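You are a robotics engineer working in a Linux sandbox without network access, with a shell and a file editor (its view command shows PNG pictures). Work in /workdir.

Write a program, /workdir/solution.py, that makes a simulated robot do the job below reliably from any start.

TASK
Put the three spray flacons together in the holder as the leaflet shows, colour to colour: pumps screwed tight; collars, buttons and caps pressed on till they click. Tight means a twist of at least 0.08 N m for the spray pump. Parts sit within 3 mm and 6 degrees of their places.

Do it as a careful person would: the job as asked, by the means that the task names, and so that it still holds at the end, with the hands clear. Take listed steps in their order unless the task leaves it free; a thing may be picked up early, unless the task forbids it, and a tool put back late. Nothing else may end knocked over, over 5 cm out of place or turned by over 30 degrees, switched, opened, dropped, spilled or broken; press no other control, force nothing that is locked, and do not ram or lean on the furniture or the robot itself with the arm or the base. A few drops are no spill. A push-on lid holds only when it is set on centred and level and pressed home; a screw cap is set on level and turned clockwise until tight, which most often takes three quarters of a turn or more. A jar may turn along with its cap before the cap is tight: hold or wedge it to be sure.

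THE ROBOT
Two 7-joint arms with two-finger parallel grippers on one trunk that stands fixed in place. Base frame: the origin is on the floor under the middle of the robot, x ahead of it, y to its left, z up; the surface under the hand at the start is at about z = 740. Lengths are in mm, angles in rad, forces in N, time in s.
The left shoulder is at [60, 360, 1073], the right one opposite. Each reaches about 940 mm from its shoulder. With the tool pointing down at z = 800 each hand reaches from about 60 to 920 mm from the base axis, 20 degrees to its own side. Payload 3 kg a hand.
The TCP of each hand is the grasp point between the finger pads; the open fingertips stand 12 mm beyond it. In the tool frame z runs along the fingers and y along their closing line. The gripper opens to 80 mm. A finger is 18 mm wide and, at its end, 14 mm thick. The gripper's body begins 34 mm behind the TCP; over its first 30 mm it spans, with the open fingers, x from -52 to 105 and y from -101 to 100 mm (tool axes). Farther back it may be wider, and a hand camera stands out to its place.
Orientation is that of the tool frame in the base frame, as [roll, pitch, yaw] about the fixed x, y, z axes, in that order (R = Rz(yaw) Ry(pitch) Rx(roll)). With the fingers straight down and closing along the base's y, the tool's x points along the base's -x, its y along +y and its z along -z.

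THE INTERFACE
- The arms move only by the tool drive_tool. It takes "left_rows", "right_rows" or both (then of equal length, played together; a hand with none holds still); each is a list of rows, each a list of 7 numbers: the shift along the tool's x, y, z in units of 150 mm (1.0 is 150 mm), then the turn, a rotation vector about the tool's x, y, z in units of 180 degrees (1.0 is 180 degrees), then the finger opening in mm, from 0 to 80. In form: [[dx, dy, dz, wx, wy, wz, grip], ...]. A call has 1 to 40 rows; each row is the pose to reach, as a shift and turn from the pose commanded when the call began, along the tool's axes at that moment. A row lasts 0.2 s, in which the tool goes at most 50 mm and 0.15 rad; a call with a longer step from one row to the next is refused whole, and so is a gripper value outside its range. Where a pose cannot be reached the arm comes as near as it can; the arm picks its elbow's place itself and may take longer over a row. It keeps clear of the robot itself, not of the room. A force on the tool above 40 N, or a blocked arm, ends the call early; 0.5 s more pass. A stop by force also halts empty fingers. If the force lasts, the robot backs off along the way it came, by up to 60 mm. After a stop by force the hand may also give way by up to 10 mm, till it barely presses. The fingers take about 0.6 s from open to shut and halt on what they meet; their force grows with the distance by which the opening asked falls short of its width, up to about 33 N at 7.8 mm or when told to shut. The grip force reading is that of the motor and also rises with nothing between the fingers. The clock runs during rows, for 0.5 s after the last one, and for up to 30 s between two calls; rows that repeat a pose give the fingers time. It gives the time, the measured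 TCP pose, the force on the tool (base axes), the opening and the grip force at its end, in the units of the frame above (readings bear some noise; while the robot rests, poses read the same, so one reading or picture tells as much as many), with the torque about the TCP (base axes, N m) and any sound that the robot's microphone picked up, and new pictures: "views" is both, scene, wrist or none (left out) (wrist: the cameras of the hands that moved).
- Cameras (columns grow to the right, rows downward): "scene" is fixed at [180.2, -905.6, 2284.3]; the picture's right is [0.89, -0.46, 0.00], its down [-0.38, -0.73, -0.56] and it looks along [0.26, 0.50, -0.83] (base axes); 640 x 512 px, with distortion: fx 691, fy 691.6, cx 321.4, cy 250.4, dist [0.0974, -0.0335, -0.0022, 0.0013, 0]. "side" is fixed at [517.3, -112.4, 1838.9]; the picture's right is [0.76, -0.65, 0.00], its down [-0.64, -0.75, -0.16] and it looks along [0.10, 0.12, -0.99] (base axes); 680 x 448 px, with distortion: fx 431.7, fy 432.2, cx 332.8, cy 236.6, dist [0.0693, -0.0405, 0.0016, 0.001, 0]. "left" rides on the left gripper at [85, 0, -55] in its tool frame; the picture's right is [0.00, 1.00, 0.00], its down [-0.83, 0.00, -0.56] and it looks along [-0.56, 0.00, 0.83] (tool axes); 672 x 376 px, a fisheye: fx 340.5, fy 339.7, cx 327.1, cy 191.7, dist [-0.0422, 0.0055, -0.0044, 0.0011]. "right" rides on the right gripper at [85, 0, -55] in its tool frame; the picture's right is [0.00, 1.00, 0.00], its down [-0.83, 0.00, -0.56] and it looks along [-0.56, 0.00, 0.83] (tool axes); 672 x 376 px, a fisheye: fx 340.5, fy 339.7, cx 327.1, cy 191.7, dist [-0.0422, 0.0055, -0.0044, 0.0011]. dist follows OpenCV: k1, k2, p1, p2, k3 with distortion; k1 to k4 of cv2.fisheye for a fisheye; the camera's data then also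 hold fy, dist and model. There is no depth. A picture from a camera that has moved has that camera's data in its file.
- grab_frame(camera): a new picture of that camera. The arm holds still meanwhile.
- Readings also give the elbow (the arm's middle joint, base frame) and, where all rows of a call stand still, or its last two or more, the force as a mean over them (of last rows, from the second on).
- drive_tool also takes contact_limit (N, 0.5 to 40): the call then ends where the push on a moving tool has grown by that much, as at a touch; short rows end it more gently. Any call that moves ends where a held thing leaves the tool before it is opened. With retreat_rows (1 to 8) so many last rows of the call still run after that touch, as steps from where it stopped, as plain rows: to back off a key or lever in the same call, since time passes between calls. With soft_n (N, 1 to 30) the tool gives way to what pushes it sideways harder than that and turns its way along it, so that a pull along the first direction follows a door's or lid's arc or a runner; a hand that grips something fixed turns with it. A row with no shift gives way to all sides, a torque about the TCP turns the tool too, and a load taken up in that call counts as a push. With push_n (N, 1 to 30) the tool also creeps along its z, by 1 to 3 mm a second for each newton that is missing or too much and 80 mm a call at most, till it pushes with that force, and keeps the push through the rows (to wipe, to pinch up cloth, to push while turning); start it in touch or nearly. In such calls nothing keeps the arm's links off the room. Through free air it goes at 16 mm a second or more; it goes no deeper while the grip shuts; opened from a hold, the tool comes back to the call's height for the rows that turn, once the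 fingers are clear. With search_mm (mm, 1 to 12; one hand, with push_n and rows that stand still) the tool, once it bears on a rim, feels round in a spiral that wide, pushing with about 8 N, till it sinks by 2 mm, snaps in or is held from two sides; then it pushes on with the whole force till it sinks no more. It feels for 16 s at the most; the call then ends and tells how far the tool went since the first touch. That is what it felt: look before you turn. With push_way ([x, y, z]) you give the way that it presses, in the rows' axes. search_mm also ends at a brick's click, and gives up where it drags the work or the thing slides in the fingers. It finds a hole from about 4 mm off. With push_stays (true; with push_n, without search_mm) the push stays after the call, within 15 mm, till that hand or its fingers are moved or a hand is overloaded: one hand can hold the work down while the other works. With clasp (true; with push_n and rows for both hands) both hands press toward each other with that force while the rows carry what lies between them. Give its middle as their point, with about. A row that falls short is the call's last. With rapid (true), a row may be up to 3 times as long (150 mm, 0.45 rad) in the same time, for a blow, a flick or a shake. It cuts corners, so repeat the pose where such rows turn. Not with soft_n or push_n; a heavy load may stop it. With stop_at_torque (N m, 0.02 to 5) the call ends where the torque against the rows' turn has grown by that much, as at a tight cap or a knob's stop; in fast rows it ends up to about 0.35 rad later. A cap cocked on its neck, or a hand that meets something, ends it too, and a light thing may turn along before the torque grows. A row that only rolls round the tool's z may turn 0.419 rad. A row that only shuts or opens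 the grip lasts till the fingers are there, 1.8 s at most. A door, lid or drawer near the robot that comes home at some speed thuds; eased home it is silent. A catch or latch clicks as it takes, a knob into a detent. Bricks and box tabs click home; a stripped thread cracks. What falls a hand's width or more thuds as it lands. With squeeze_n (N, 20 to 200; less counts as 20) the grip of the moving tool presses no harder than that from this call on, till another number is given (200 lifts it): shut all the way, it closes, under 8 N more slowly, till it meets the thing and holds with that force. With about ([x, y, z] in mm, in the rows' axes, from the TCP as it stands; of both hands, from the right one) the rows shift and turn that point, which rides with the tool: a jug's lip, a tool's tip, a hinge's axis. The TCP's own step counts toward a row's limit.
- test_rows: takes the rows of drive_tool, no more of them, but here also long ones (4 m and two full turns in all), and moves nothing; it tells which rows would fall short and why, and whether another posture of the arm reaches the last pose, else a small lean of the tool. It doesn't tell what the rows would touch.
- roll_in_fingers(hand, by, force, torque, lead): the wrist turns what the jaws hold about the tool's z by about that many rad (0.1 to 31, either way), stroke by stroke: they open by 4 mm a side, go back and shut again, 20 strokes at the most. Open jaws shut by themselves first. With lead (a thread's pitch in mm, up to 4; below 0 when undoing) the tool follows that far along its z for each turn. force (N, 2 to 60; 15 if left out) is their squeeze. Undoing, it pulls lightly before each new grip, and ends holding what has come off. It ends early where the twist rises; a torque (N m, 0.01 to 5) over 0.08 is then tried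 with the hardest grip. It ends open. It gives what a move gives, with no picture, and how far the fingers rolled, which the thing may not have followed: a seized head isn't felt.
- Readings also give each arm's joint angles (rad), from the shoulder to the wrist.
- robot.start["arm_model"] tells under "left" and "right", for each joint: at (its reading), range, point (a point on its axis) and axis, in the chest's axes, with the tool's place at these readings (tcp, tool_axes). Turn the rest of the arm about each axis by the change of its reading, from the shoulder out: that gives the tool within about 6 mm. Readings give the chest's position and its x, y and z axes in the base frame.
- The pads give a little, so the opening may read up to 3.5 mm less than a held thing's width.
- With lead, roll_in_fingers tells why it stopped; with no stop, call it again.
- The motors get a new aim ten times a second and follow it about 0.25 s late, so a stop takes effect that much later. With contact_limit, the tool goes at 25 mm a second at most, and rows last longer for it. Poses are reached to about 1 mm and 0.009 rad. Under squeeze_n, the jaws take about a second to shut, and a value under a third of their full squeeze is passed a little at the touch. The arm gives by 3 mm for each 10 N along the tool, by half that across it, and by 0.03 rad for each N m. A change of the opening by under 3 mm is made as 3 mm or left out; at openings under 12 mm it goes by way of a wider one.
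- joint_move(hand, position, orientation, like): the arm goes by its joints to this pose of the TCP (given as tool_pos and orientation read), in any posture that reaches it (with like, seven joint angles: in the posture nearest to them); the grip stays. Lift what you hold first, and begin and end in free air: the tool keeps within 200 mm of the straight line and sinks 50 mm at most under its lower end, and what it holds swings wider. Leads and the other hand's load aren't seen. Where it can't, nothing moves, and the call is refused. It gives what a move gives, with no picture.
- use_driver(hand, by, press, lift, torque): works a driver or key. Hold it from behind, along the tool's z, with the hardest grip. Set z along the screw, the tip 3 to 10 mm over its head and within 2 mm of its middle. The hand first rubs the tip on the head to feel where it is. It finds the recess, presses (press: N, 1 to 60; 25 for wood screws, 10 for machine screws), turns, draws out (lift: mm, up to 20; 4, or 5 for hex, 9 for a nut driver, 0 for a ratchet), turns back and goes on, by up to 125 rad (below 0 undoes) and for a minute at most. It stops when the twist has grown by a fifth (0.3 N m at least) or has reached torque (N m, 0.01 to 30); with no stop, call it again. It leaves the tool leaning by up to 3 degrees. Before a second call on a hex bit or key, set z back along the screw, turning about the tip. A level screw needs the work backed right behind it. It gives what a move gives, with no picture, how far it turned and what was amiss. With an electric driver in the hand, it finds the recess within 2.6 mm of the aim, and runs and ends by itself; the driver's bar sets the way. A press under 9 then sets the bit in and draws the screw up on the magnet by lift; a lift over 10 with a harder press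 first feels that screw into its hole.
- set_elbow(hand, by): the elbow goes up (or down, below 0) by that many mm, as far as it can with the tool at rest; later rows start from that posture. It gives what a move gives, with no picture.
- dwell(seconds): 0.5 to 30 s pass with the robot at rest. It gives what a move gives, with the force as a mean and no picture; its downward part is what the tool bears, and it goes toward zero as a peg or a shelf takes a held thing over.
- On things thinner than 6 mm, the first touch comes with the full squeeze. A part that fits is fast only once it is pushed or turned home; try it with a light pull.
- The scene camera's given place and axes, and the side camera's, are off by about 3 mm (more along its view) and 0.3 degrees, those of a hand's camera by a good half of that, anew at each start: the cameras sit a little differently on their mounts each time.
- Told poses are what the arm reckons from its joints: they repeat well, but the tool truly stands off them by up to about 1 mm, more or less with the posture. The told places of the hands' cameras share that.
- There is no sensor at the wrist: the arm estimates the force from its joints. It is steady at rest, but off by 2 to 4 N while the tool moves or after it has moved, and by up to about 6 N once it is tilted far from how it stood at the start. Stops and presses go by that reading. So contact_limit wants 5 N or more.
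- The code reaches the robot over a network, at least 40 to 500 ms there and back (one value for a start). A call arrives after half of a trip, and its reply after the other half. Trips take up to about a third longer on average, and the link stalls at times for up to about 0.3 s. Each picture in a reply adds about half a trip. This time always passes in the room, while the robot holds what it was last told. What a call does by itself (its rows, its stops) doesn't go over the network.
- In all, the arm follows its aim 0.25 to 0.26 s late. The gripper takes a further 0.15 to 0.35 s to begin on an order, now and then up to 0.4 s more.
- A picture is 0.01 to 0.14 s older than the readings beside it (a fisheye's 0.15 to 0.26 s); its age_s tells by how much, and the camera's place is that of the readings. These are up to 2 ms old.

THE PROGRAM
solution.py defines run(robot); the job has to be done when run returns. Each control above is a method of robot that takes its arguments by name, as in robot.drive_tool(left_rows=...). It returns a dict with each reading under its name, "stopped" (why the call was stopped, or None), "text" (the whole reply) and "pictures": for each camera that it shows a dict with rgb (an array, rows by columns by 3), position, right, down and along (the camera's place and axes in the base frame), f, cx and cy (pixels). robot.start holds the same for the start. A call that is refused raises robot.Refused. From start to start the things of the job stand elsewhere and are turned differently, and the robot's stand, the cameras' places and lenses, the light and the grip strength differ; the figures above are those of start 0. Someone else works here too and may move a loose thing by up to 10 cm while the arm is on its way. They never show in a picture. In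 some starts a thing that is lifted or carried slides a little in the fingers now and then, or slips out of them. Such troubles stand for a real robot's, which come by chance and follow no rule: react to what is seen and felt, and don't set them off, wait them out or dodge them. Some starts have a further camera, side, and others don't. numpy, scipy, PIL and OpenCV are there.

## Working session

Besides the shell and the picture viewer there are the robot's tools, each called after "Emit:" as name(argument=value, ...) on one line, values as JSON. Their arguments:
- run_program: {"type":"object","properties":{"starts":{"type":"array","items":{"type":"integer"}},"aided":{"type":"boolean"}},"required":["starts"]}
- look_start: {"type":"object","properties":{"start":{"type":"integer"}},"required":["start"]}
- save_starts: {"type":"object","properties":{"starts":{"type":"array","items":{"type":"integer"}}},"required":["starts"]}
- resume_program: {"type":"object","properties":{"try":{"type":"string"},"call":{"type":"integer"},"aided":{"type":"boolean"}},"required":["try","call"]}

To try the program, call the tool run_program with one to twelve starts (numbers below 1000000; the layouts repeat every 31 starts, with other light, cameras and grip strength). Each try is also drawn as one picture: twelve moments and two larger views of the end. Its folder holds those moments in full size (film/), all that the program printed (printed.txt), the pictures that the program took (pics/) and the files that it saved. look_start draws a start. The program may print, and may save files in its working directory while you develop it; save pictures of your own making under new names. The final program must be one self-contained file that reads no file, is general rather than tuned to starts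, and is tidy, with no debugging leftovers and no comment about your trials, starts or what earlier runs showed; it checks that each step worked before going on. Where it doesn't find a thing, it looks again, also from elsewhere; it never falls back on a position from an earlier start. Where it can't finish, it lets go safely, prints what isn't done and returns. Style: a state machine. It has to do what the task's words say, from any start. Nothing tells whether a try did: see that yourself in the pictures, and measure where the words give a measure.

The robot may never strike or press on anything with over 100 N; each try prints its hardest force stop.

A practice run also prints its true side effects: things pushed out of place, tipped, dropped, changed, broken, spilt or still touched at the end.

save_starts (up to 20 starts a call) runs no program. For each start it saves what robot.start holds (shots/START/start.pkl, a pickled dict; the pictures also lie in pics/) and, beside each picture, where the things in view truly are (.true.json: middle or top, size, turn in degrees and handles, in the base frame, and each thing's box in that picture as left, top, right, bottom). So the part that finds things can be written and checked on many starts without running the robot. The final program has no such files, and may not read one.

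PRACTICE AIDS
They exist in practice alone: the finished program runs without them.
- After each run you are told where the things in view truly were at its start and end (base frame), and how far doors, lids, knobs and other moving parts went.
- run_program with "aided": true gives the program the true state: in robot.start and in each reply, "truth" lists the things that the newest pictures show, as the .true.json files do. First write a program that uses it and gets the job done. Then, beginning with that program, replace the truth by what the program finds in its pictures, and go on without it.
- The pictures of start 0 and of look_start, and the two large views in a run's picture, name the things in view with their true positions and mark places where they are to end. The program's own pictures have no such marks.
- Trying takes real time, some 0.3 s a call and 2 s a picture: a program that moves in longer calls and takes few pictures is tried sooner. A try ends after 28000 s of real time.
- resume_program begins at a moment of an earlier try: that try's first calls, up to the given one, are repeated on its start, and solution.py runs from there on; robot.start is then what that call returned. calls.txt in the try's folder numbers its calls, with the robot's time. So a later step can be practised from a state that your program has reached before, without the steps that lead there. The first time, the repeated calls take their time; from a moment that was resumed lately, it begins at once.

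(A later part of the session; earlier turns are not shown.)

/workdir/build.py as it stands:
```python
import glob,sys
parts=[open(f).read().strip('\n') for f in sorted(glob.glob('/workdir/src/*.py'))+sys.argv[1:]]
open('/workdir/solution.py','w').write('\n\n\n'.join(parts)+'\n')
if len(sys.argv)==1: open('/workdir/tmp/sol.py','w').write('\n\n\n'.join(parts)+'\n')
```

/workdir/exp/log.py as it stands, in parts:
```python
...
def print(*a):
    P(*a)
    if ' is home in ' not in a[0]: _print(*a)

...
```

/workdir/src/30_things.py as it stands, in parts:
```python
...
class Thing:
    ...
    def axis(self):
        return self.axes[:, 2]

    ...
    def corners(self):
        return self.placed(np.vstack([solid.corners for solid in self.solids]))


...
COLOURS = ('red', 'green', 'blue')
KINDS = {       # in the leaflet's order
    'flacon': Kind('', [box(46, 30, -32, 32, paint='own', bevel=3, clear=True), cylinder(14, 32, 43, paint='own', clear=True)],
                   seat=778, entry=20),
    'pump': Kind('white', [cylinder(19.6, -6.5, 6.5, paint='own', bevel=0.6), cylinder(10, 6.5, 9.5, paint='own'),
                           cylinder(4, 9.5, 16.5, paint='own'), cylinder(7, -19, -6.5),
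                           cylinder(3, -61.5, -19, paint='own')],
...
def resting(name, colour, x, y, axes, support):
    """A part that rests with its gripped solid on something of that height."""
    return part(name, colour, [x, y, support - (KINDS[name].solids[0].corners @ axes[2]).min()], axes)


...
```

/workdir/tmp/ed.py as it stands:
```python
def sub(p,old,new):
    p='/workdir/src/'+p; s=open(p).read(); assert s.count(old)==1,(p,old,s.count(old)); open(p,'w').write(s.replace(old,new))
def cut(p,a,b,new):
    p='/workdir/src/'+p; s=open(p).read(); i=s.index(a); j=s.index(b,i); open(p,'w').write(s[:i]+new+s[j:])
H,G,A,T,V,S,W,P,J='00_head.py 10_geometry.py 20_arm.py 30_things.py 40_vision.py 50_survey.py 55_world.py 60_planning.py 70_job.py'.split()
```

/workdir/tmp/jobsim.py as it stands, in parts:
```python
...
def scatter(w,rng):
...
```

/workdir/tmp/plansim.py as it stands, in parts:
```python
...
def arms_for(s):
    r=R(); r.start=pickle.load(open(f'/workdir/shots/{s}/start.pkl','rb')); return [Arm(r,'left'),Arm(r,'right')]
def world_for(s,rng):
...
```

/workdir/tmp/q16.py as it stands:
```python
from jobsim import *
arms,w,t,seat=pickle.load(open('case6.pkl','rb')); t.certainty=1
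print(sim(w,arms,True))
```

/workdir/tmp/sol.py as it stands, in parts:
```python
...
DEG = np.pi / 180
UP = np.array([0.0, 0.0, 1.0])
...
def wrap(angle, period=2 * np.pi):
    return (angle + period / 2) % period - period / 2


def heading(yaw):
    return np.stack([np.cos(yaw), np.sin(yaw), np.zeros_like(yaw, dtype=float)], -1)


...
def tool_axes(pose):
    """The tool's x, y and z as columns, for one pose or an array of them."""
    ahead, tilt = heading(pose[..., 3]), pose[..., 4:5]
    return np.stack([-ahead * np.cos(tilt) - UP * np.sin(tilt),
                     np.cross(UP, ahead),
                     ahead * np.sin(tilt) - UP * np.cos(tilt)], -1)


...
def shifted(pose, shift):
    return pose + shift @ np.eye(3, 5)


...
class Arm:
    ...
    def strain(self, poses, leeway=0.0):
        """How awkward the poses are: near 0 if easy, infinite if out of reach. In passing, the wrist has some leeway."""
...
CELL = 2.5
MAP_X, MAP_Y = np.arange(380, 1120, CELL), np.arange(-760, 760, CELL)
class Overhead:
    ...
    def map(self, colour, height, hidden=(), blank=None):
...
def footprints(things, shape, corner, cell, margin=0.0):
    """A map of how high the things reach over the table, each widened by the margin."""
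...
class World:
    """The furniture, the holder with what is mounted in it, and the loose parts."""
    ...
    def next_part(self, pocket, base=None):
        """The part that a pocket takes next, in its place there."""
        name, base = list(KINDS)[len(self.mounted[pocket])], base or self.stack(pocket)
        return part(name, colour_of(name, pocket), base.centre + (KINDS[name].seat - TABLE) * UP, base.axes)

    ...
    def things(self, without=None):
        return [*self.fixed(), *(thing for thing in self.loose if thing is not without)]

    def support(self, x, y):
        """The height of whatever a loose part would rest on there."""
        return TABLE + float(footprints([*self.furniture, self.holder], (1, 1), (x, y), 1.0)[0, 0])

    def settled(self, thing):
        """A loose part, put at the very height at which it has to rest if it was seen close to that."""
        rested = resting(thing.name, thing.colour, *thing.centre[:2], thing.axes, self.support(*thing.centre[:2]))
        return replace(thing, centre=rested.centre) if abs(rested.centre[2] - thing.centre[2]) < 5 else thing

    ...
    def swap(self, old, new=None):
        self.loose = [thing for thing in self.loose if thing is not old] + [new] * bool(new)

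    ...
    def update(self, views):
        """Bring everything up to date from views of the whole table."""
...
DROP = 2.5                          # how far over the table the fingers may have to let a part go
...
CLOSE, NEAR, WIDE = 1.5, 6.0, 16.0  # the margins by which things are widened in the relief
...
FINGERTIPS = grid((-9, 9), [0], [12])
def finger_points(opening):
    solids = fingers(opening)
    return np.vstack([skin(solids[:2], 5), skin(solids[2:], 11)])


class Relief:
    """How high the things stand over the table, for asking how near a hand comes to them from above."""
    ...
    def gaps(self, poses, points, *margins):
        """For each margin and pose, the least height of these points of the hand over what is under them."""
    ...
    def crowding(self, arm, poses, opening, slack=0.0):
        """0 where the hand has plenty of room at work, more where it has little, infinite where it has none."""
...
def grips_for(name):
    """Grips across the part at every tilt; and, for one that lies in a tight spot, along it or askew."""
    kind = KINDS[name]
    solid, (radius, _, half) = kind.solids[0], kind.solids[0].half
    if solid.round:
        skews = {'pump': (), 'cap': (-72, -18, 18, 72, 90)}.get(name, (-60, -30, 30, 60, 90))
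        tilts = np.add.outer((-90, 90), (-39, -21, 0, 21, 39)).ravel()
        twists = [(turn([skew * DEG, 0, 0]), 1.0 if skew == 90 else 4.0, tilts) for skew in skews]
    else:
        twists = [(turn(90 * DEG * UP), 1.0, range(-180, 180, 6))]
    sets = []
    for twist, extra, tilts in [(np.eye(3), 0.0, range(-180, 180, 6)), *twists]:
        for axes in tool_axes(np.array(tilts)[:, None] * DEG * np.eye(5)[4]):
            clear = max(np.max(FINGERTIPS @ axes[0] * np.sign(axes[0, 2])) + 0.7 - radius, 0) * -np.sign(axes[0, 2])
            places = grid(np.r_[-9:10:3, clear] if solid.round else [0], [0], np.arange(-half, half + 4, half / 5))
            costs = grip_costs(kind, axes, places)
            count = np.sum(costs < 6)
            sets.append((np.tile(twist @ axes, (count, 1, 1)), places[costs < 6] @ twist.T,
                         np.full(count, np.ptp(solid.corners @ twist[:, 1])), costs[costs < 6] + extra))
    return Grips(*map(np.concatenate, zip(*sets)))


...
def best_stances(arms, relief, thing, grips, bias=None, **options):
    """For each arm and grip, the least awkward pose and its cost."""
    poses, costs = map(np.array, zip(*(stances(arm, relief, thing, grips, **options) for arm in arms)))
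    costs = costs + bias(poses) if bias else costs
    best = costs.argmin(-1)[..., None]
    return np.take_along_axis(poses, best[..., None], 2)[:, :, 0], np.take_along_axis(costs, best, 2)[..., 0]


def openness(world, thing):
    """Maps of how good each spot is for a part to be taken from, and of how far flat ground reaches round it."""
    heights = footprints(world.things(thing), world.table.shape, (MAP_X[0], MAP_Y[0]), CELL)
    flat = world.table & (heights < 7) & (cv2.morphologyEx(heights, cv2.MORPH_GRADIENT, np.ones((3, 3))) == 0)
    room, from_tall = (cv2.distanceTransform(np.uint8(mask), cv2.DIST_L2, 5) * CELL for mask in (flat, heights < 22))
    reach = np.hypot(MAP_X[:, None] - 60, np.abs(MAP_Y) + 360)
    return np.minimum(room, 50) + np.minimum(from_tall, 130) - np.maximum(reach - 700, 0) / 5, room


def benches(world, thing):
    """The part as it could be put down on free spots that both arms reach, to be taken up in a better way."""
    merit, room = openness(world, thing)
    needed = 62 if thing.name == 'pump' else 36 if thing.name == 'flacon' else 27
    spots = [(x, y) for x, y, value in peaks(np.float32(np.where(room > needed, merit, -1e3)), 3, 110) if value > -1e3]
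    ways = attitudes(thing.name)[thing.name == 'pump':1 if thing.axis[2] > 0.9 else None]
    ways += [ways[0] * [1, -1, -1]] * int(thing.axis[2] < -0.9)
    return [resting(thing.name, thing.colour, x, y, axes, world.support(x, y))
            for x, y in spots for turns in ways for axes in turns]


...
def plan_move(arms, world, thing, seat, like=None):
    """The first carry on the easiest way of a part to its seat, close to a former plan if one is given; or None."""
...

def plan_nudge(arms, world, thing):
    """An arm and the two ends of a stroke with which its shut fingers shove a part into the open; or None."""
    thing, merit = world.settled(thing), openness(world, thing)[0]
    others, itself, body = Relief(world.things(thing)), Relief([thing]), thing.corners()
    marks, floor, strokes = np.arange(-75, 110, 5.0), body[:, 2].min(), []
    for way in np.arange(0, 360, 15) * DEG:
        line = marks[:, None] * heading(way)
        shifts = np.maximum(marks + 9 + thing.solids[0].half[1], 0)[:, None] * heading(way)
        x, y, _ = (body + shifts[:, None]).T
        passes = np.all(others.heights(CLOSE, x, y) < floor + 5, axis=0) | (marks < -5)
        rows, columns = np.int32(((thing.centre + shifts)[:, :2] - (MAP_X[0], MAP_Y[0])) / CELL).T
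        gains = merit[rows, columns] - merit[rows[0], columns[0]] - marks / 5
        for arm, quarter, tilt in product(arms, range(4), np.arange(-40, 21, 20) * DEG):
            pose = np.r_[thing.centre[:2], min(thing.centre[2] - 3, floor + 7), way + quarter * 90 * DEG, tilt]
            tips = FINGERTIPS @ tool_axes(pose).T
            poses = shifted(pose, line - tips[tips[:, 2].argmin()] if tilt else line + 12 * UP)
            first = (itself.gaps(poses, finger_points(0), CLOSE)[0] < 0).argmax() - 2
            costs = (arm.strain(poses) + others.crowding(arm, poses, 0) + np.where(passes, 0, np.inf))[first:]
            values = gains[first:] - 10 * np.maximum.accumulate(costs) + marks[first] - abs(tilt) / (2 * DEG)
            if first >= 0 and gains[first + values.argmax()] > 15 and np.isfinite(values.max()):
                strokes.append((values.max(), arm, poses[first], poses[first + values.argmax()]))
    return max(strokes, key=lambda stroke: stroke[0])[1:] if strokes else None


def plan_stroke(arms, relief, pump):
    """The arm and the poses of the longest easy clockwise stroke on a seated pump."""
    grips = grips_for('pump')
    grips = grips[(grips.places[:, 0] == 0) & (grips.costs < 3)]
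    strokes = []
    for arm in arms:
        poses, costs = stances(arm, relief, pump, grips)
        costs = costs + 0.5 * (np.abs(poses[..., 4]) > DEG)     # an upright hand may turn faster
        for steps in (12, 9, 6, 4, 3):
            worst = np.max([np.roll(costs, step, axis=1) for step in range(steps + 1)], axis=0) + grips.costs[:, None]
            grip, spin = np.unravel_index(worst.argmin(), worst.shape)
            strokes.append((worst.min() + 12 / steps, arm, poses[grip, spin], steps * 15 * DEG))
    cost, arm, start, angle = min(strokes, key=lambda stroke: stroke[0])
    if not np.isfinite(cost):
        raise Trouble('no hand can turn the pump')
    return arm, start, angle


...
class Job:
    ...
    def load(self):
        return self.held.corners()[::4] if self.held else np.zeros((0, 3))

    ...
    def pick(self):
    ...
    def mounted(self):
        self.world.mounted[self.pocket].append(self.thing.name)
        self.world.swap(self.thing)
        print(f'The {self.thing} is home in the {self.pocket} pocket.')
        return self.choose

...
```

View /workdir/tmp/o.png

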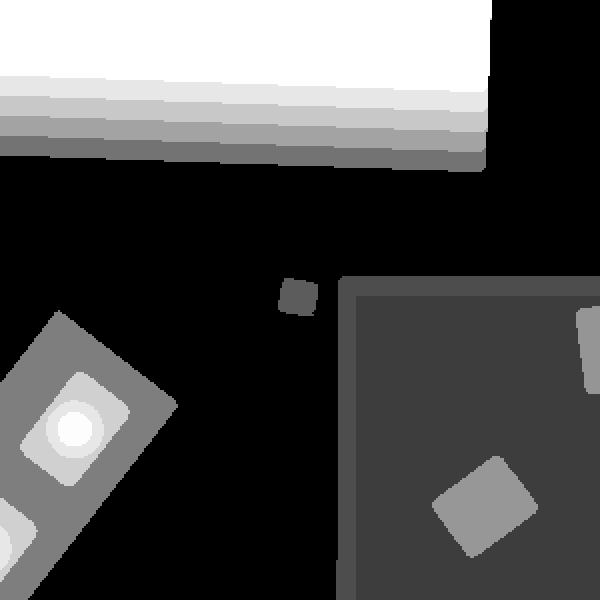

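```bash
cd /workdir/tmp; cat > e7.py <<'EOF'
from ed import *
cut(P,"def plan_nudge(","def plan_stroke(",'''def shoves(arms, relief, thing, way, marks):
    """For each mark that a part is shoved to along a bearing: the cost, the arm and the ends of the easiest stroke."""
    itself, body = Relief([thing]), thing.corners()
    height = min(thing.centre[2] - 3, body[:, 2].min() + 7)
    best = [(np.inf, None, None, None)] * len(marks)
    for arm, quarter, tilt in product(arms, range(4), np.arange(-40, 21, 20) * DEG):
        pose = np.r_[thing.centre[:2], height, way + quarter * 90 * DEG, tilt]
        tips = FINGERTIPS @ tool_axes(pose).T
        line = shifted(pose, np.arange(-90, 90, 3)[:, None] * heading(way) - (tips[tips[:, 2].argmin()] if tilt else -12 * UP))
        touch = (itself.gaps(line, finger_points(0), CLOSE)[0] < 0).argmax()
        line = line[max(touch - 3, 0):]
        costs = np.maximum.accumulate(arm.strain(line) + relief.crowding(arm, line, 0)) + (tilt / (40 * DEG)) ** 2
        for k, last in enumerate(np.minimum(3 + marks // 3, len(line) - 1)):
            if costs[last] < best[k][0]:
                best[k] = costs[last], arm, line[0], line[last]
    return best


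def plan_nudge(arms, world, thing):
    """An arm and the two ends of a stroke with which its shut fingers shove a part to where it can be taken; or None."""
    relief, grips, thing = Relief(world.things(thing)), grips_for(thing.name), world.settled(thing)
    marks, body, options = np.array([18, 36, 66]), thing.corners(), []
    for way in np.arange(0, 360, 15) * DEG:
        rolls = thing.solids[0].round * np.abs(np.cross(thing.axis, heading(way))[2])
        for mark, (cost, *stroke) in zip(marks, shoves(arms, relief, thing, way, marks)):
            x, y, _ = (body + np.arange(6, mark + 6, 3)[:, None, None] * heading(way)).T
            if np.isfinite(cost) and relief.heights(CLOSE, x, y).max() < body[:, 2].min() + 5:
                picks = best_stances(arms, relief, replace(thing, centre=thing.centre + mark * heading(way)), grips)[1]
                cost += 2 * rolls + mark / 60 - np.log(np.sum(np.exp(-(picks + grips.costs) / 3)) + 1e-9)
                options += [(cost, stroke)] * bool(np.isfinite(picks).any())
    return min(options, key=lambda option: option[0])[1] if options else None


''')
cut(P,"def openness(","    needed = 62",'''def benches(world, thing):
    """The part as it could be put down on free spots that both arms reach, to be taken up in a better way."""
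    heights = footprints(world.things(thing), world.table.shape, (MAP_X[0], MAP_Y[0]), CELL)
    flat = world.table & (heights < 7) & (cv2.morphologyEx(heights, cv2.MORPH_GRADIENT, np.ones((3, 3))) == 0)
    room, from_tall = (cv2.distanceTransform(np.uint8(mask), cv2.DIST_L2, 5) * CELL for mask in (flat, heights < 22))
    reach = np.hypot(MAP_X[:, None] - 60, np.abs(MAP_Y) + 360)
    merit = np.minimum(room, 50) + np.minimum(from_tall, 130) - np.maximum(reach - 700, 0) / 5
''')
EOF
python e7.py; cd ..; python build.py; cd tmp; time python q16.py
```

```text
nudge black button [ 835. -174.  747.] [ 2. 10. -0.] right [ 811. -160.  755.]  -29   0 [ 835. -174.  755.]  -29   0 6.2s
black button  right [ 851. -180.  755.]   20  20 -> [ 552. -132.  758.] -180  21 w17 cost 19.1 BENCH 2.0s
black button  left  [ 552. -137.  756.] -120 -29 -> [656.  37. 841.] -127  60 w13 cost 6.4  2.2s
red cap       right [ 795. -334.  767.]    7  29 -> [770. -68. 844.]  -82 -60 w30 cost 5.2  0.6s
green cap     right [ 590. -344.  767.]  -81 -47 -> [705. -19. 840.]   37  42 w30 cost 5.3  0.7s
blue cap      right [ 730. -267.  764.]  -53  29 -> [648.  33. 829.]  127 -60 w30 cost 4.6  0.7s
['buNUDGE15', 'buR19>', 'buL6', 'caR5', 'caR5', 'caR5']
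real	0m14.526s
user	0m15.530s
sys	0m0.380s
```

```bash
cd /workdir/tmp; cat > q17.py <<'EOF'
from jobsim import *
np.set_printoptions(precision=1)
arms,world,thing,seat=pickle.load(open('case6.pkl','rb')); thing.certainty=1
relief, grips, thing = Relief(world.things(thing)), grips_for(thing.name), world.settled(thing)
marks, body, options = np.array([18, 36, 66]), thing.corners(), []
for way in np.arange(0, 360, 15) * DEG:
    rolls = thing.solids[0].round * np.abs(np.cross(thing.axis, heading(way))[2]); o=[]
    for mark, (cost, *stroke) in zip(marks, shoves(arms, relief, thing, way, marks)):
        x, y, _ = (body + np.arange(6, mark + 6, 3)[:, None, None] * heading(way)).T
        picks = best_stances(arms, relief, replace(thing, centre=thing.centre + mark * heading(way)), grips)[1]
        o.append('%5.1f %d %5.1f %5.1f|'%(cost,relief.heights(CLOSE, x, y).max() < body[:, 2].min() + 5,(picks + grips.costs).min(),-np.log(np.sum(np.exp(-(picks + grips.costs) / 3)) + 1e-9)))
    print(round(way/DEG),*o)
EOF
python q17.py
```

```text
0   inf 1   4.5  -1.1|   inf 1   6.2   0.2|   inf 0   inf  20.7|
15   inf 1   4.0  -2.6|   inf 1   7.2   1.2|   inf 0   inf  20.7|
30   inf 1   3.4  -3.1|   inf 1   inf  20.7|   inf 1   inf  20.7|
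45   inf 1   2.7  -3.2|   inf 1   4.9  -2.0|   inf 1   inf  20.7|
60   inf 1   2.7  -3.3|   inf 1   2.7  -2.9|   inf 1   inf  20.7|
75   inf 1   3.3  -3.5|   inf 1   2.8  -3.2|   inf 1   inf  20.7|
90   inf 1   3.2  -3.5|   inf 1   3.7  -3.2|   inf 1   inf  20.7|
105   inf 1   2.7  -3.5|   inf 1   3.6  -1.7|   inf 1   inf  20.7|
120   inf 1   3.2  -3.1|   inf 1   5.7  -1.0|   inf 1   inf  20.7|
135   inf 1   2.9  -2.2|   inf 1   3.2  -3.1|   inf 1   4.1  -1.1|
150   inf 1   3.3  -2.3|   inf 1   2.8  -4.1|   inf 1   2.8  -2.5|
165   inf 1   7.3   0.0|   inf 1   2.1  -4.3|   inf 1   1.5  -3.9|
180   inf 1   inf  20.7|   inf 1   2.0  -4.2|   inf 1   1.5  -4.1|
195   inf 1   inf  20.7|   inf 1   2.2  -3.3|   inf 0   inf  20.7|
210   inf 1   inf  20.7|   inf 0   inf  20.7|   inf 0   inf  20.7|
225   inf 0   inf  20.7|   inf 0   inf  20.7|   inf 0   inf  20.7|
240   inf 0   inf  20.7|   inf 0   inf  20.7|   inf 0   inf  20.7|
255   inf 0   inf  20.7|   inf 0   inf  20.7|   inf 0   inf  20.7|
270   inf 0   inf  20.7|   inf 0   inf  20.7|   inf 0   inf  20.7|
285   inf 0   inf  20.7|   inf 0   inf  20.7|   inf 0   4.6  -0.2|
300   inf 0   9.4   1.0|   inf 0   3.9  -1.3|   inf 0   4.6  -0.6|
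315   3.9 0   8.2  -0.1|   inf 0   1.8  -3.3|   inf 0   8.4   2.8|
330   4.5 1   5.8  -0.9|   inf 1   2.2  -3.3|   inf 0   7.8   2.0|
345   inf 1   5.4  -1.5|   inf 1   2.9  -3.0|   inf 0   inf  20.7|
```

```bash
cd /workdir/tmp; (python jobsim.py -r 100 101 102 103 104 > r1.txt 2>&1 &  python jobsim.py -r 105 106 107 108 109 > r2.txt 2>&1; wait); cat r1.txt r2.txt
```

```text
Still running in the background as job /tmp/bash_jobs.1000/c42e513601fb (pid 6033).
```

```bash
cd /workdir/tmp; cat r1.txt r2.txt
```

```text
100 flL3 flL3 flNUDGE0 flNUDGE0 flNUDGE0 flNUDGE0 flNUDGE0 flNUDGE0 flNUDGE0 flNUDGE0 flNUDGE0 flNUDGE0 flNUDGE0 flNUDGE0 flNUDGE0 flNUDGE0 !!abandon puL1 (r180,0) puL0 (l180,0) coR0 coR0 buR0 buR0 caR3 caR0 185s
101 flL0 flL0 flL0 puL0 (l180,0) puNUDGE58 puNUDGE7 puL21> puR13> puR8 (l180,-6) puNUDGE58 puL12> puR7 (l180,0) coR1 coR15> coR5 coR14> coR5 buR14> buL6 buR14> buR7 buR14> buR6 caR1 caR9> caR4 caR4 93s
102 flL0 flL0 flL0 puL0 (l180,0) puNUDGE58 !!route1 puL23> puR12> puL7 (l180,0) !!![('white pump', array([860., 630., 751.]), array([-5.,  9., -2.]))] 24s
103 flL1 flL0 flL0 puL0 (l135,12) puL0 (l180,0) !!![('white pump', array([780., 393., 757.]), array([-2., 10., -2.]))] 8s
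104 flL0 flL0 flL0 puL0 (l180,0) puL0 (l180,0) puL0 (l180,0) coR3 coR1 coR22> coR13> coL4 buR2 buR1 buR11 caR4 caR9> caL3 caR0 35s
105 flL0 flL2 flL2 puNUDGE65 puL8 (l180,0) !!![('white pump', array([889., 479., 751.]), array([-6.,  8., -2.])), ('white pump', array([849., 196., 751.]), array([-10.,   0.,  -2.]))] 31s
106 flL1 flL10> flL6 flL0 puL0 (r180,0) puL0 (l180,0) !!![('white pump', array([827., 218., 757.]), array([ 7., -7., -2.]))] 8s
107 flR1 flL0 flL2 puL2 (r90,24) puL0 (r180,0) puL0 (r180,0) coR2 coL10> coL4 coR14> coL5 buR1 buR6 buNUDGE18 buNUDGE18 buNUDGE15 buNUDGE12 buNUDGE12 buNUDGE12 buNUDGE62 !!![('black button', array([ 787., -451.,  747.]), array([ -0.,  -0., -10.]))] 407s
108 flL2 flL0 flL0 puL1 (l90,24) puL0 (l180,0) puL0 (l180,0) coL1 coR1 coL9> coR4 buL12> buL7 buR14> buL7 buR14> buR7 caR11> caL3 caR0 caR0 42s
109 flL1 flL0 flL0 puL0 (l90,18) puL0 (l180,-5) puL0 (l180,0) coR6 coR9> coR4 coR9> coR4 buR14> buR8 caR2~ buR14> buR7 buNUDGE12 buNUDGE62 !!![('black button', array([ 559., -203.,  747.]), array([ -0.,  -0., -10.]))] 171s
```

```bash
cd /workdir/tmp; cat q11.py; cat q10.py
```

```text
from jobsim import *
np.set_printoptions(precision=1)
for s in map(int,sys.argv[1:]):
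    rng=np.random.default_rng(s); w=world_for(s%31,rng); scatter(w,rng); arms=arms_for(s%31)
    print(s,sim(w,arms,False)[-1])
    seat=w.next_part(w.due(set())[0])
    for t in [t for t in w.loose if str(t)==str(seat)]:
        g=grips_for(t.name); rel=Relief(w.things(t)); th=np.round(np.degrees(np.arctan2(g.axes[:,0,2],-g.axes[:,2,2]))).astype(int); straight=np.abs(g.axes[:,1,1])>.999
        def rng_(thing,**o):
            c=best_stances(arms,rel,thing,g,**o)[1]; return [sorted(set(th[np.isfinite(x)&straight].tolist())) for x in c],int(np.isfinite(c[:,~straight]).sum())
        print('  pick',*rng_(w.settled(t))); print('  seat',seat.centre,*rng_(seat))
        b=benches(w,t); print('  benches',len(b),{tuple(x.centre[:2]) for x in b}); print('  any bench',sorted({k for x in b for l in rng_(x)[0] for k in l}))
        break
from lg import *
import time
f=lambda p:'%s %4d %3d'%(p[:3],np.degrees(wrap(p[3])),np.degrees(p[4]))
for arms,w,t,seat in pickle.load(open('cases.pkl','rb')):
    t.solids=KINDS[t.name].solids; print(t,t.centre,t.axis,len(grips_for(t.name).costs))
    for k in range(6):
        t0=time.time(); m=plan_move(arms,w,t,seat); orig=t
        if not m:
            b=blockers(arms,w,t); print('  blockers',[str(x) for x in b])
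            if not b: break
            m=plan_move(arms,w,b[0],None); t=b[0]
            if not m: print('  none'); break
        print('  %-13s %-5s %s -> %s w%.0f cost %.1f %s %.1fs'%(t,m.arm.name,f(m.pick),f(m.place),m.width,m.cost,'' if m.goal is m.seat else 'BENCH',time.time()-t0),m.goal.centre,m.goal.axis, 'grip',(m.thing.centre-m.pick[:3])@tool_axes(m.pick))
        if m.goal is m.seat: break
        w.swap(t,m.goal); t=m.goal if m.seat else orig
```

```bash
cd /workdir/tmp; cat > q18.py <<'EOF'
# a part upside down in the open, at the stage at which it is due
from jobsim import *
np.set_printoptions(precision=1)
f=lambda p:'%s %4d %3d'%(p[:3],np.degrees(wrap(p[3])),np.degrees(p[4]))
s=int(sys.argv[1]); name=sys.argv[2]
rng=np.random.default_rng(s); w=world_for(s%31,rng); arms=arms_for(s%31)
for n in KINDS:
    if n==name: break
    for p in COLOURS: w.mounted[p].append(n)
    w.loose=[t for t in w.loose if t.name!=n]
seat=w.next_part('green'); t0=[t for t in w.loose if str(t)==str(seat)][0]
t=replace(resting(name,t0.colour,*t0.centre[:2],np.diag([1.,-1,-1]),w.support(*t0.centre[:2])),certainty=1); w.swap(t0,t)
g=grips_for(t.name); rel=Relief(w.things(t)); th=np.round(np.degrees(np.arctan2(g.axes[:,0,2],-g.axes[:,2,2]))).astype(int); straight=np.abs(g.axes[:,1,1])>.999
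def rng_(thing,**o):
    c=best_stances(arms,rel,thing,g,**o)[1]; return [sorted(set(th[np.isfinite(x)&straight].tolist())) for x in c],int(np.isfinite(c[:,~straight]).sum())
print('  pick',t.centre,*rng_(w.settled(t))); print('  seat',seat.centre,*rng_(seat))
b=benches(w,t); print('  benches',len(b),{tuple(x.centre[:2]) for x in b})
print('  lying arrive',sorted({k for x in b if abs(x.axis[2])<.5 for l in rng_(replace(x,centre=x.centre+DROP*UP),lean=18*DEG)[0] for k in l}))
print('  lying depart',sorted({k for x in b if abs(x.axis[2])<.5 for l in rng_(x)[0] for k in l}))
print('  up arrive',sorted({k for x in b if x.axis[2]>.5 for l in rng_(replace(x,centre=x.centre+DROP*UP),lean=18*DEG)[0] for k in l}))
for k in range(6):
    m=plan_move(arms,w,t,seat)
    if not m: print('none'); break
    print('  %-13s %-5s %s -> %s w%.0f cost %.1f %s'%(t,m.arm.name,f(m.pick),f(m.place),m.width,m.cost,'' if m.goal is m.seat else 'BENCH'),m.goal.centre,m.goal.axis, 'grip',(m.thing.centre-m.pick[:3])@tool_axes(m.pick))
    if m.goal is m.seat: break
    w.swap(t,m.goal); t=m.goal
EOF
python q18.py 16 button; python q18.py 16 collar; python q18.py 16 cap
```

```text
  pick [ 796.  -169.   752.8] [[], [-180, -174, 174]] 0
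  seat [744.   59.9 836. ] [[-60, -54, -48, -42, -36, -30, -24, -18, -12, -6, 0, 6, 12, 18, 24, 30, 36, 42, 48, 54, 60], [-60, -54, -48, -42, -36, -30, -24, -18, -12, -6, 0, 6, 12, 18, 24, 30, 36, 42, 48, 54, 60]] 0
  benches 33 {(np.float64(552.5), np.float64(175.0)), (np.float64(625.0), np.float64(267.5)), (np.float64(690.0), np.float64(-125.0))}
  lying arrive [-150, -144, -138, -132, -126, -120, -114, -108, -102, -96, -90, -84, -78, -72, -66, -60, -54, -48, -42, -36, 30, 36, 42, 48, 54, 60, 66, 72, 78, 84, 90, 96, 102, 108, 114, 120, 126, 132, 138, 144]
  lying depart [-132, -126, -120, -114, -108, -102, -96, -90, -84, -78, -72, -66, -60, 48, 54, 60, 66, 72, 78, 84, 90, 96, 102, 108, 114, 120]
  up arrive [-60, -54, -48, -42, -36, -30, -24, -18, -12, -6, 0, 6, 12, 18, 24, 30, 36, 42, 48, 54]
none
  pick [ 629. -365.  748.] [[], [-180, -174, -168, -162, -156, -150, 138, 144, 150, 156, 162, 168, 174]] 0
  seat [744.   59.9 818. ] [[-60, -54, -48, -42, -36, -30, -24, -18, -12, -6, 0, 6, 12, 18, 24, 30, 36, 42, 48, 54, 60], [-60, -54, -48, -42, -36, -30, -24, -18, -12, -6, 0, 6, 12, 18, 24, 30, 36, 42, 48, 54, 60]] 0
  benches 33 {(np.float64(552.5), np.float64(175.0)), (np.float64(625.0), np.float64(267.5)), (np.float64(690.0), np.float64(-125.0))}
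  lying arrive [-150, -144, -138, -132, -126, -120, -114, -108, -102, -96, -90, -84, -78, -72, -66, -60, -54, -48, -42, -36, 30, 36, 42, 48, 54, 60, 66, 72, 78, 84, 90, 96, 102, 108, 114, 120, 126, 132, 138, 144]
  lying depart [-138, -132, -126, -120, -114, -108, -102, -96, -90, -84, -78, -72, -66, -60, 42, 48, 54, 60, 66, 72, 78, 84, 90, 96, 102, 108, 114, 120]
  up arrive [-60, -54, -48, -42, -36, -30, -24, -18, -12, -6, 0, 6, 12, 18, 24, 30, 36, 42, 48, 54]
  gold collar   right [ 629. -365.  756.]  135  29 -> [546.7 179.9 760.6]  139 -42 w24 cost 13.8 BENCH [552.5 175.  751.9] [ 0.8 -0.6  0. ] grip [4.  0.  6.9]
  gold collar   right [558.6 169.9 755.6]  -40 -29 -> [744.8  56.3 826. ]  100  59 w24 cost 5.1  [744.   59.9 818. ] [0. 0. 1.] grip [5.1 0.  7.2]
  pick [ 600. -247.  765.] [[-174, -168, -162, -156, -150, -144, -138, 120, 126, 132, 138, 144, 150, 156, 162, 168, 174], [-180, -174, -168, -162, -156, -150, -144, -138, 120, 126, 132, 138, 144, 150, 156, 162, 168, 174]] 0
  seat [744.   59.9 829. ] [[-60, -54, -48, -42, -36, -30, -24, -18, -12, -6, 0, 6, 12, 18, 24, 30, 36, 42, 48, 54, 60], [-60, -54, -48, -42, -36, -30, -24, -18, -12, -6, 0, 6, 12, 18, 24, 30, 36, 42, 48, 54, 60]] 0
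  benches 33 {(np.float64(620.0), np.float64(-130.0)), (np.float64(552.5), np.float64(175.0)), (np.float64(730.0), np.float64(-117.5))}
  lying arrive [-150, -144, -138, -132, -126, -120, -114, -108, -102, -96, -90, -84, -78, -72, -66, -60, -54, -48, -42, -36, -30, 30, 36, 42, 48, 54, 60, 66, 72, 78, 84, 90, 96, 102, 108, 114, 120, 126, 132, 138, 144, 150]
  lying depart [-138, -132, -126, -120, -114, -108, -102, -96, -90, -84, -78, -72, -66, -60, -54, 42, 48, 54, 60, 66, 72, 78, 84, 90, 96, 102, 108, 114, 120, 126]
  up arrive [-60, -54, -48, -42, -36, -30, -24, -18, -12, -6, 0, 6, 12, 18, 24, 30, 36, 42, 48, 54, 60]
  green cap     right [ 600.  -247.   780.2]   45 -60 -> [ 627.6 -143.1  766. ]  119  26 w30 cost 10.8 BENCH [ 620.  -130.   761.1] [-0.5  0.9  0. ] grip [-13.2   0.    7.6]
  green cap     right [ 612.4 -116.8  764.1]  119 -35 -> [744.6  57.  844.2]  100  54 w30 cost 3.7  [744.   59.9 829. ] [0. 0. 1.] grip [10.5 -0.  11.4]
```

```bash
cd /workdir/tmp; cat > e8.py <<'EOF'
from ed import *
sub(P,"""    sets = []
    for twist""","""    sets, heights = [], np.arange(0, half + 4, half / 5)
    for twist""")
sub(P,"[0], np.arange(-half, half + 4, half / 5))","[0], np.union1d(-heights, heights))")
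EOF
python e8.py; cd ..; python build.py; cd tmp; python q18.py 16 button | grep -v "arrive\|depart\|seat"; python q18.py 16 collar | grep -v "arrive\|depart\|seat"; python q18.py 3 button | grep -v "arrive\|depart\|seat"
```

```text
  pick [ 796.  -169.   752.8] [[], [-180, -174, -168, -162, -156, -150, 138, 144, 150, 156, 162, 168, 174]] 0
  benches 33 {(np.float64(552.5), np.float64(175.0)), (np.float64(625.0), np.float64(267.5)), (np.float64(690.0), np.float64(-125.0))}
  black button  right [ 790.8 -166.   762.2]  -29  29 -> [547.  179.6 759.5]  139 -42 w13 cost 18.7 BENCH [552.5 175.  746.3] [ 0.8 -0.6  0. ] grip [-0.5 -0.  11.2]
  black button  right [556.6 171.5 755.6]  -40 -29 -> [745.8  50.8 841.4]  100  59 w13 cost 7.3  [744.   59.9 836. ] [0. 0. 1.] grip [ 0.   0.  10.7]
  pick [ 629. -365.  748.] [[], [-180, -174, -168, -162, -156, -150, 132, 138, 144, 150, 156, 162, 168, 174]] 0
  benches 33 {(np.float64(552.5), np.float64(175.0)), (np.float64(625.0), np.float64(267.5)), (np.float64(690.0), np.float64(-125.0))}
  gold collar   right [ 629.  -365.   757.6]  135  29 -> [545.5 180.9 761.1]  139 -42 w24 cost 13.4 BENCH [552.5 175.  751.9] [ 0.8 -0.6  0. ] grip [4.8 0.  8.3]
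  gold collar   right [558.6 169.9 755.6]  -40 -29 -> [744.8  56.3 826. ]  100  59 w24 cost 5.1  [744.   59.9 818. ] [0. 0. 1.] grip [5.1 0.  7.2]
  pick [ 746.  -347.   752.8] [[], [-180, -174, -168, -162, -156, -150, 138, 144, 150, 156, 162, 168, 174]] 0
  benches 33 {(np.float64(607.5), np.float64(152.5)), (np.float64(607.5), np.float64(40.0)), (np.float64(615.0), np.float64(-70.0))}
  black button  right [ 743.  -341.8  762.2]  -59  29 -> [606.3  47.  759.5]   99 -42 w13 cost 19.5 BENCH [607.5  40.  746.3] [ 0.2 -1.   0. ] grip [-0.5 -0.  11.2]
  black button  left  [608.4  34.7 755.6]  -80 -41 -> [761.2   7.6 841.4]   18  48 w13 cost 7.5  [770.   10.7 836. ] [0. 0. 1.] grip [-2.2  0.  10.6]
```

```bash
cd /workdir/runs; ls | tail -45 | tr '\n' ' '; echo; grep -l "left the tool" */log.txt | while read f; do echo "== $f"; grep -B12 "left the tool" $f | grep -E "^\[[0-9]+ [0-9]+\] [A-Z]{3}|left the tool" | tail -2 | cut -c1-170; done; grep -h TROUBLE 02*/log.txt | cut -c1-150
```

```text
003_start7 004_start0 005_start1 006_start1 007_start1 008_start1 009_start1 010_start1 011_start1 012_start1 013_start1 014_start1 015_start25 015_start3 015_start6 015_start9 016_start6 017_start25 017_start3 017_start9 018_start0 019_start0 020_start12 020_start14 020_start21 020_start22 020_start28 020_start3 021_start12 022_start1 022_start12 022_start2 022_start22 022_start4 022_start5 022_start6 022_start7 022_start8 022_start9 
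== 020_start14/log.txt
[286 715]     r 14  -> [ 691.3 -142.9  890.1] F [0.9 0.2 0.1] Mz -0.08 w 0.0 STOP  the held thing left the tool; the commanded pose is now the measured  HEARD thud
[286 715] TROUBLE aim 286: the right hand was stopped (stopped in row 4 (right hand): the held thing left the tool; the commanded pose is now the measured one).
== 020_start21/log.txt
[507 937]     l 13  -> [ 739.9 -103.6  892.2] F [0.7 1.  1.3] Mz -0.01 w 0.0 STOP  the held thing left the tool; the commanded pose is now the measured  
[507 937] TROUBLE aim 507: the left hand was stopped (stopped in row 6 (left hand): the held thing left the tool; the commanded pose is now the measured one).
== 020_start3/log.txt
[205 491] PICK blue white pump j3 0.2
[211 506]     l 6  -> [861.5 378.7 886.6] F [ 0.1 -0.5 -2.7] Mz -0.22 w 12.0 STOP  the held thing left the tool; the commanded pose is now the measured  
== 022_start5/log.txt
[82 160]     l 14  -> [625.7 507.1 900. ] F [-1.1  0.4 -0.1] Mz 0.06 w 0.0 STOP  the held thing left the tool; the commanded pose is now the measured  
[82 160] TROUBLE aim 82: the left hand was stopped (stopped in row 5 (left hand): the held thing left the tool; the commanded pose is now the measured one).
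[286 715] TROUBLE aim 286: the right hand was stopped (stopped in row 4 (right hand): the held thing left the tool; the commanded pose is now the meas
[286 715] TROUBLE recover 286: the gold collar is not between the fingers.
[350 872] TROUBLE aim 350: the red flacon does not look as it should.
[391 961] TROUBLE aim 391: the red flacon does not look as it should.
[432 1050] TROUBLE aim 432: the red flacon does not look as it should.
[494 1186] TROUBLE aim 494: the red flacon does not look as it should.
[535 1274] TROUBLE aim 535: the red flacon does not look as it should.
[575 1362] TROUBLE aim 575: the red flacon does not look as it should.
[75 141] TROUBLE approach 75: the green flacon is not where it was.
[507 937] TROUBLE aim 507: the left hand was stopped (stopped in row 6 (left hand): the held thing left the tool; the commanded pose is now the measur
[507 937] TROUBLE recover 507: the gold collar is not between the fingers.
[38 56] TROUBLE survey 38: the leaflet is not to be seen.
[76 115] TROUBLE survey 76: the leaflet is not to be seen.
[114 173] TROUBLE survey 114: the leaflet is not to be seen.
[152 232] TROUBLE survey 152: the leaflet is not to be seen.
[190 289] TROUBLE survey 190: the leaflet is not to be seen.
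[228 348] TROUBLE survey 228: the leaflet is not to be seen.
[266 406] TROUBLE survey 266: the leaflet is not to be seen.
[304 463] TROUBLE survey 304: the leaflet is not to be seen.
[341 826] TROUBLE pick 341: the black button is not between the fingers.
[215 512] TROUBLE aim 215: the white pump is not between the fingers.
[457 1068] TROUBLE mount 457: the black button does not go on to its seat.
[594 1350] TROUBLE aim 594: the blue cap cannot be put in place as it is held.
[164 345] TROUBLE tighten 164: the white pump is not where it was.
[482 1064] TROUBLE approach 482: the blue cap is not where it was.
[82 160] TROUBLE aim 82: the left hand was stopped (stopped in row 5 (left hand): the held thing left the tool; the commanded pose is now the measured
[160 341] TROUBLE mount 160: the blue flacon does not go on to its seat.
[230 486] TROUBLE mount 230: the blue flacon does not go on to its seat.
[298 639] TROUBLE mount 298: the blue flacon does not go on to its seat.
[367 790] TROUBLE mount 367: the blue flacon does not go on to its seat.
[435 944] TROUBLE mount 435: the blue flacon does not go on to its seat.
[503 1100] TROUBLE mount 503: the blue flacon does not go on to its seat.
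[572 1252] TROUBLE mount 572: the blue flacon does not go on to its seat.
[360 810] TROUBLE choose 360: no button that is due is to be seen where a hand can take it.
[382 849] TROUBLE choose 382: no button that is due is to be seen where a hand can take it.
[400 884] TROUBLE choose 400: no button that is due is to be seen where a hand can take it.
[428 1036] TROUBLE approach 428: the green cap is not where it was.
```

```bash
cd /workdir/tmp; cat > q19.py <<'EOF'
# picture of where the loose flacons/pumps lie, and what can be done
from jobsim import *
np.set_printoptions(precision=1)
f=lambda p:'%s %4d %3d'%(p[:3],np.degrees(wrap(p[3])),np.degrees(p[4]))
ims=[]
for s in map(int,sys.argv[1:]):
    rng=np.random.default_rng(s); w=world_for(s%31,rng); scatter(w,rng); arms=arms_for(s%31)
    for t in [t for t in w.loose if t.name in('flacon','pump') and abs(t.axis[2])<.7]:
        w2=World(); w2.__dict__.update(w.__dict__); w2.loose=[o for o in w.loose if t.name=='flacon' or o.name!='flacon']
        t0=time.time(); c=best_stances(arms,Relief(w2.things(t)),w2.settled(t),grips_for(t.name))[1]
        n=None if np.isfinite(c.min()) else plan_nudge(arms,w2,t)
        print(s,t,t.centre,t.axis,'pick',c.min().round(1),n and (n[0].name,f(n[1]),f(n[2])),'%.0fs'%(time.time()-t0),flush=True)
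        if np.isfinite(c.min()): continue
        m=Relief(w2.things()).maps[CLOSE]; c=(t.centre[:2]-Relief.CORNER).astype(int)
        im=cv2.cvtColor(np.uint8(np.clip((m[c[0]-150:c[0]+150,c[1]-150:c[1]+150]-740)**.5*25,0,255))[::-1,::-1].copy(),cv2.COLOR_GRAY2BGR)
        if n:
            a,b=[tuple(int(v) for v in (150-(p[1]-t.centre[1]),150-(p[0]-t.centre[0]))) for p in n[1:]]; cv2.arrowedLine(im,a,b,(0,0,255),2)
        cv2.putText(im,str(s),(5,20),0,.6,(0,255,0),1); ims.append(im)
while len(ims)%4: ims.append(np.zeros_like(ims[0]))
cv2.imwrite('o.png',np.vstack([np.hstack(ims[i:i+4]) for i in range(0,len(ims),4)]))
EOF
cat > e9.py <<'EOF'
from ed import *
sub(P,"{'pump': (), 'cap'","{'pump': (-30, -15, 15, 30), 'cap'")
sub(P,"np.arange(-40, 21, 20) * DEG):","np.array([-40, -20, 0, 14, 27]) * DEG):")
EOF
python e9.py; cd ..; python build.py; cd tmp; python q19.py 100 101 102 103 105 106
```

```text
100 green flacon [651.4 290.2 761. ] [ 0.1 -1.   0. ] pick 1.7 None 0s
100 white pump [867.6 391.2 750.6] [-0.9  0.4 -0.2] pick 0.5 None 0s
101 white pump [720.6 499.6 756.6] [-0.   1.  -0.2] pick 1.2 None 0s
101 white pump [719.  404.  756.6] [ 0.7  0.7 -0.2] pick 1.5 None 0s
102 white pump [859.9 630.2 750.6] [-0.5  0.9 -0.2] pick inf None 7s
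102 white pump [731.7 437.6 756.6] [ 0.9 -0.4 -0.2] pick 1.3 None 0s
103 white pump [779.7 393.1 756.6] [-0.2  1.  -0.2] pick inf None 6s
105 white pump [888.7 478.8 750.6] [-0.6  0.8 -0.2] pick inf None 6s
105 white pump [770.7 305.5 756.6] [ 0.6 -0.8 -0.2] pick inf ('left', '[799.5 313.2 766.8]   14  14', '[727.  293.8 766.8]   14  14') 7s
105 white pump [848.7 195.8 750.6] [-1.   0.  -0.2] pick inf None 4s
106 green flacon [777.4 137.9 763. ] [-1.   0.2  0. ] pick 0.2 None 0s
106 white pump [827.2 218.  756.6] [ 0.7 -0.7 -0.2] pick inf None 4s
```

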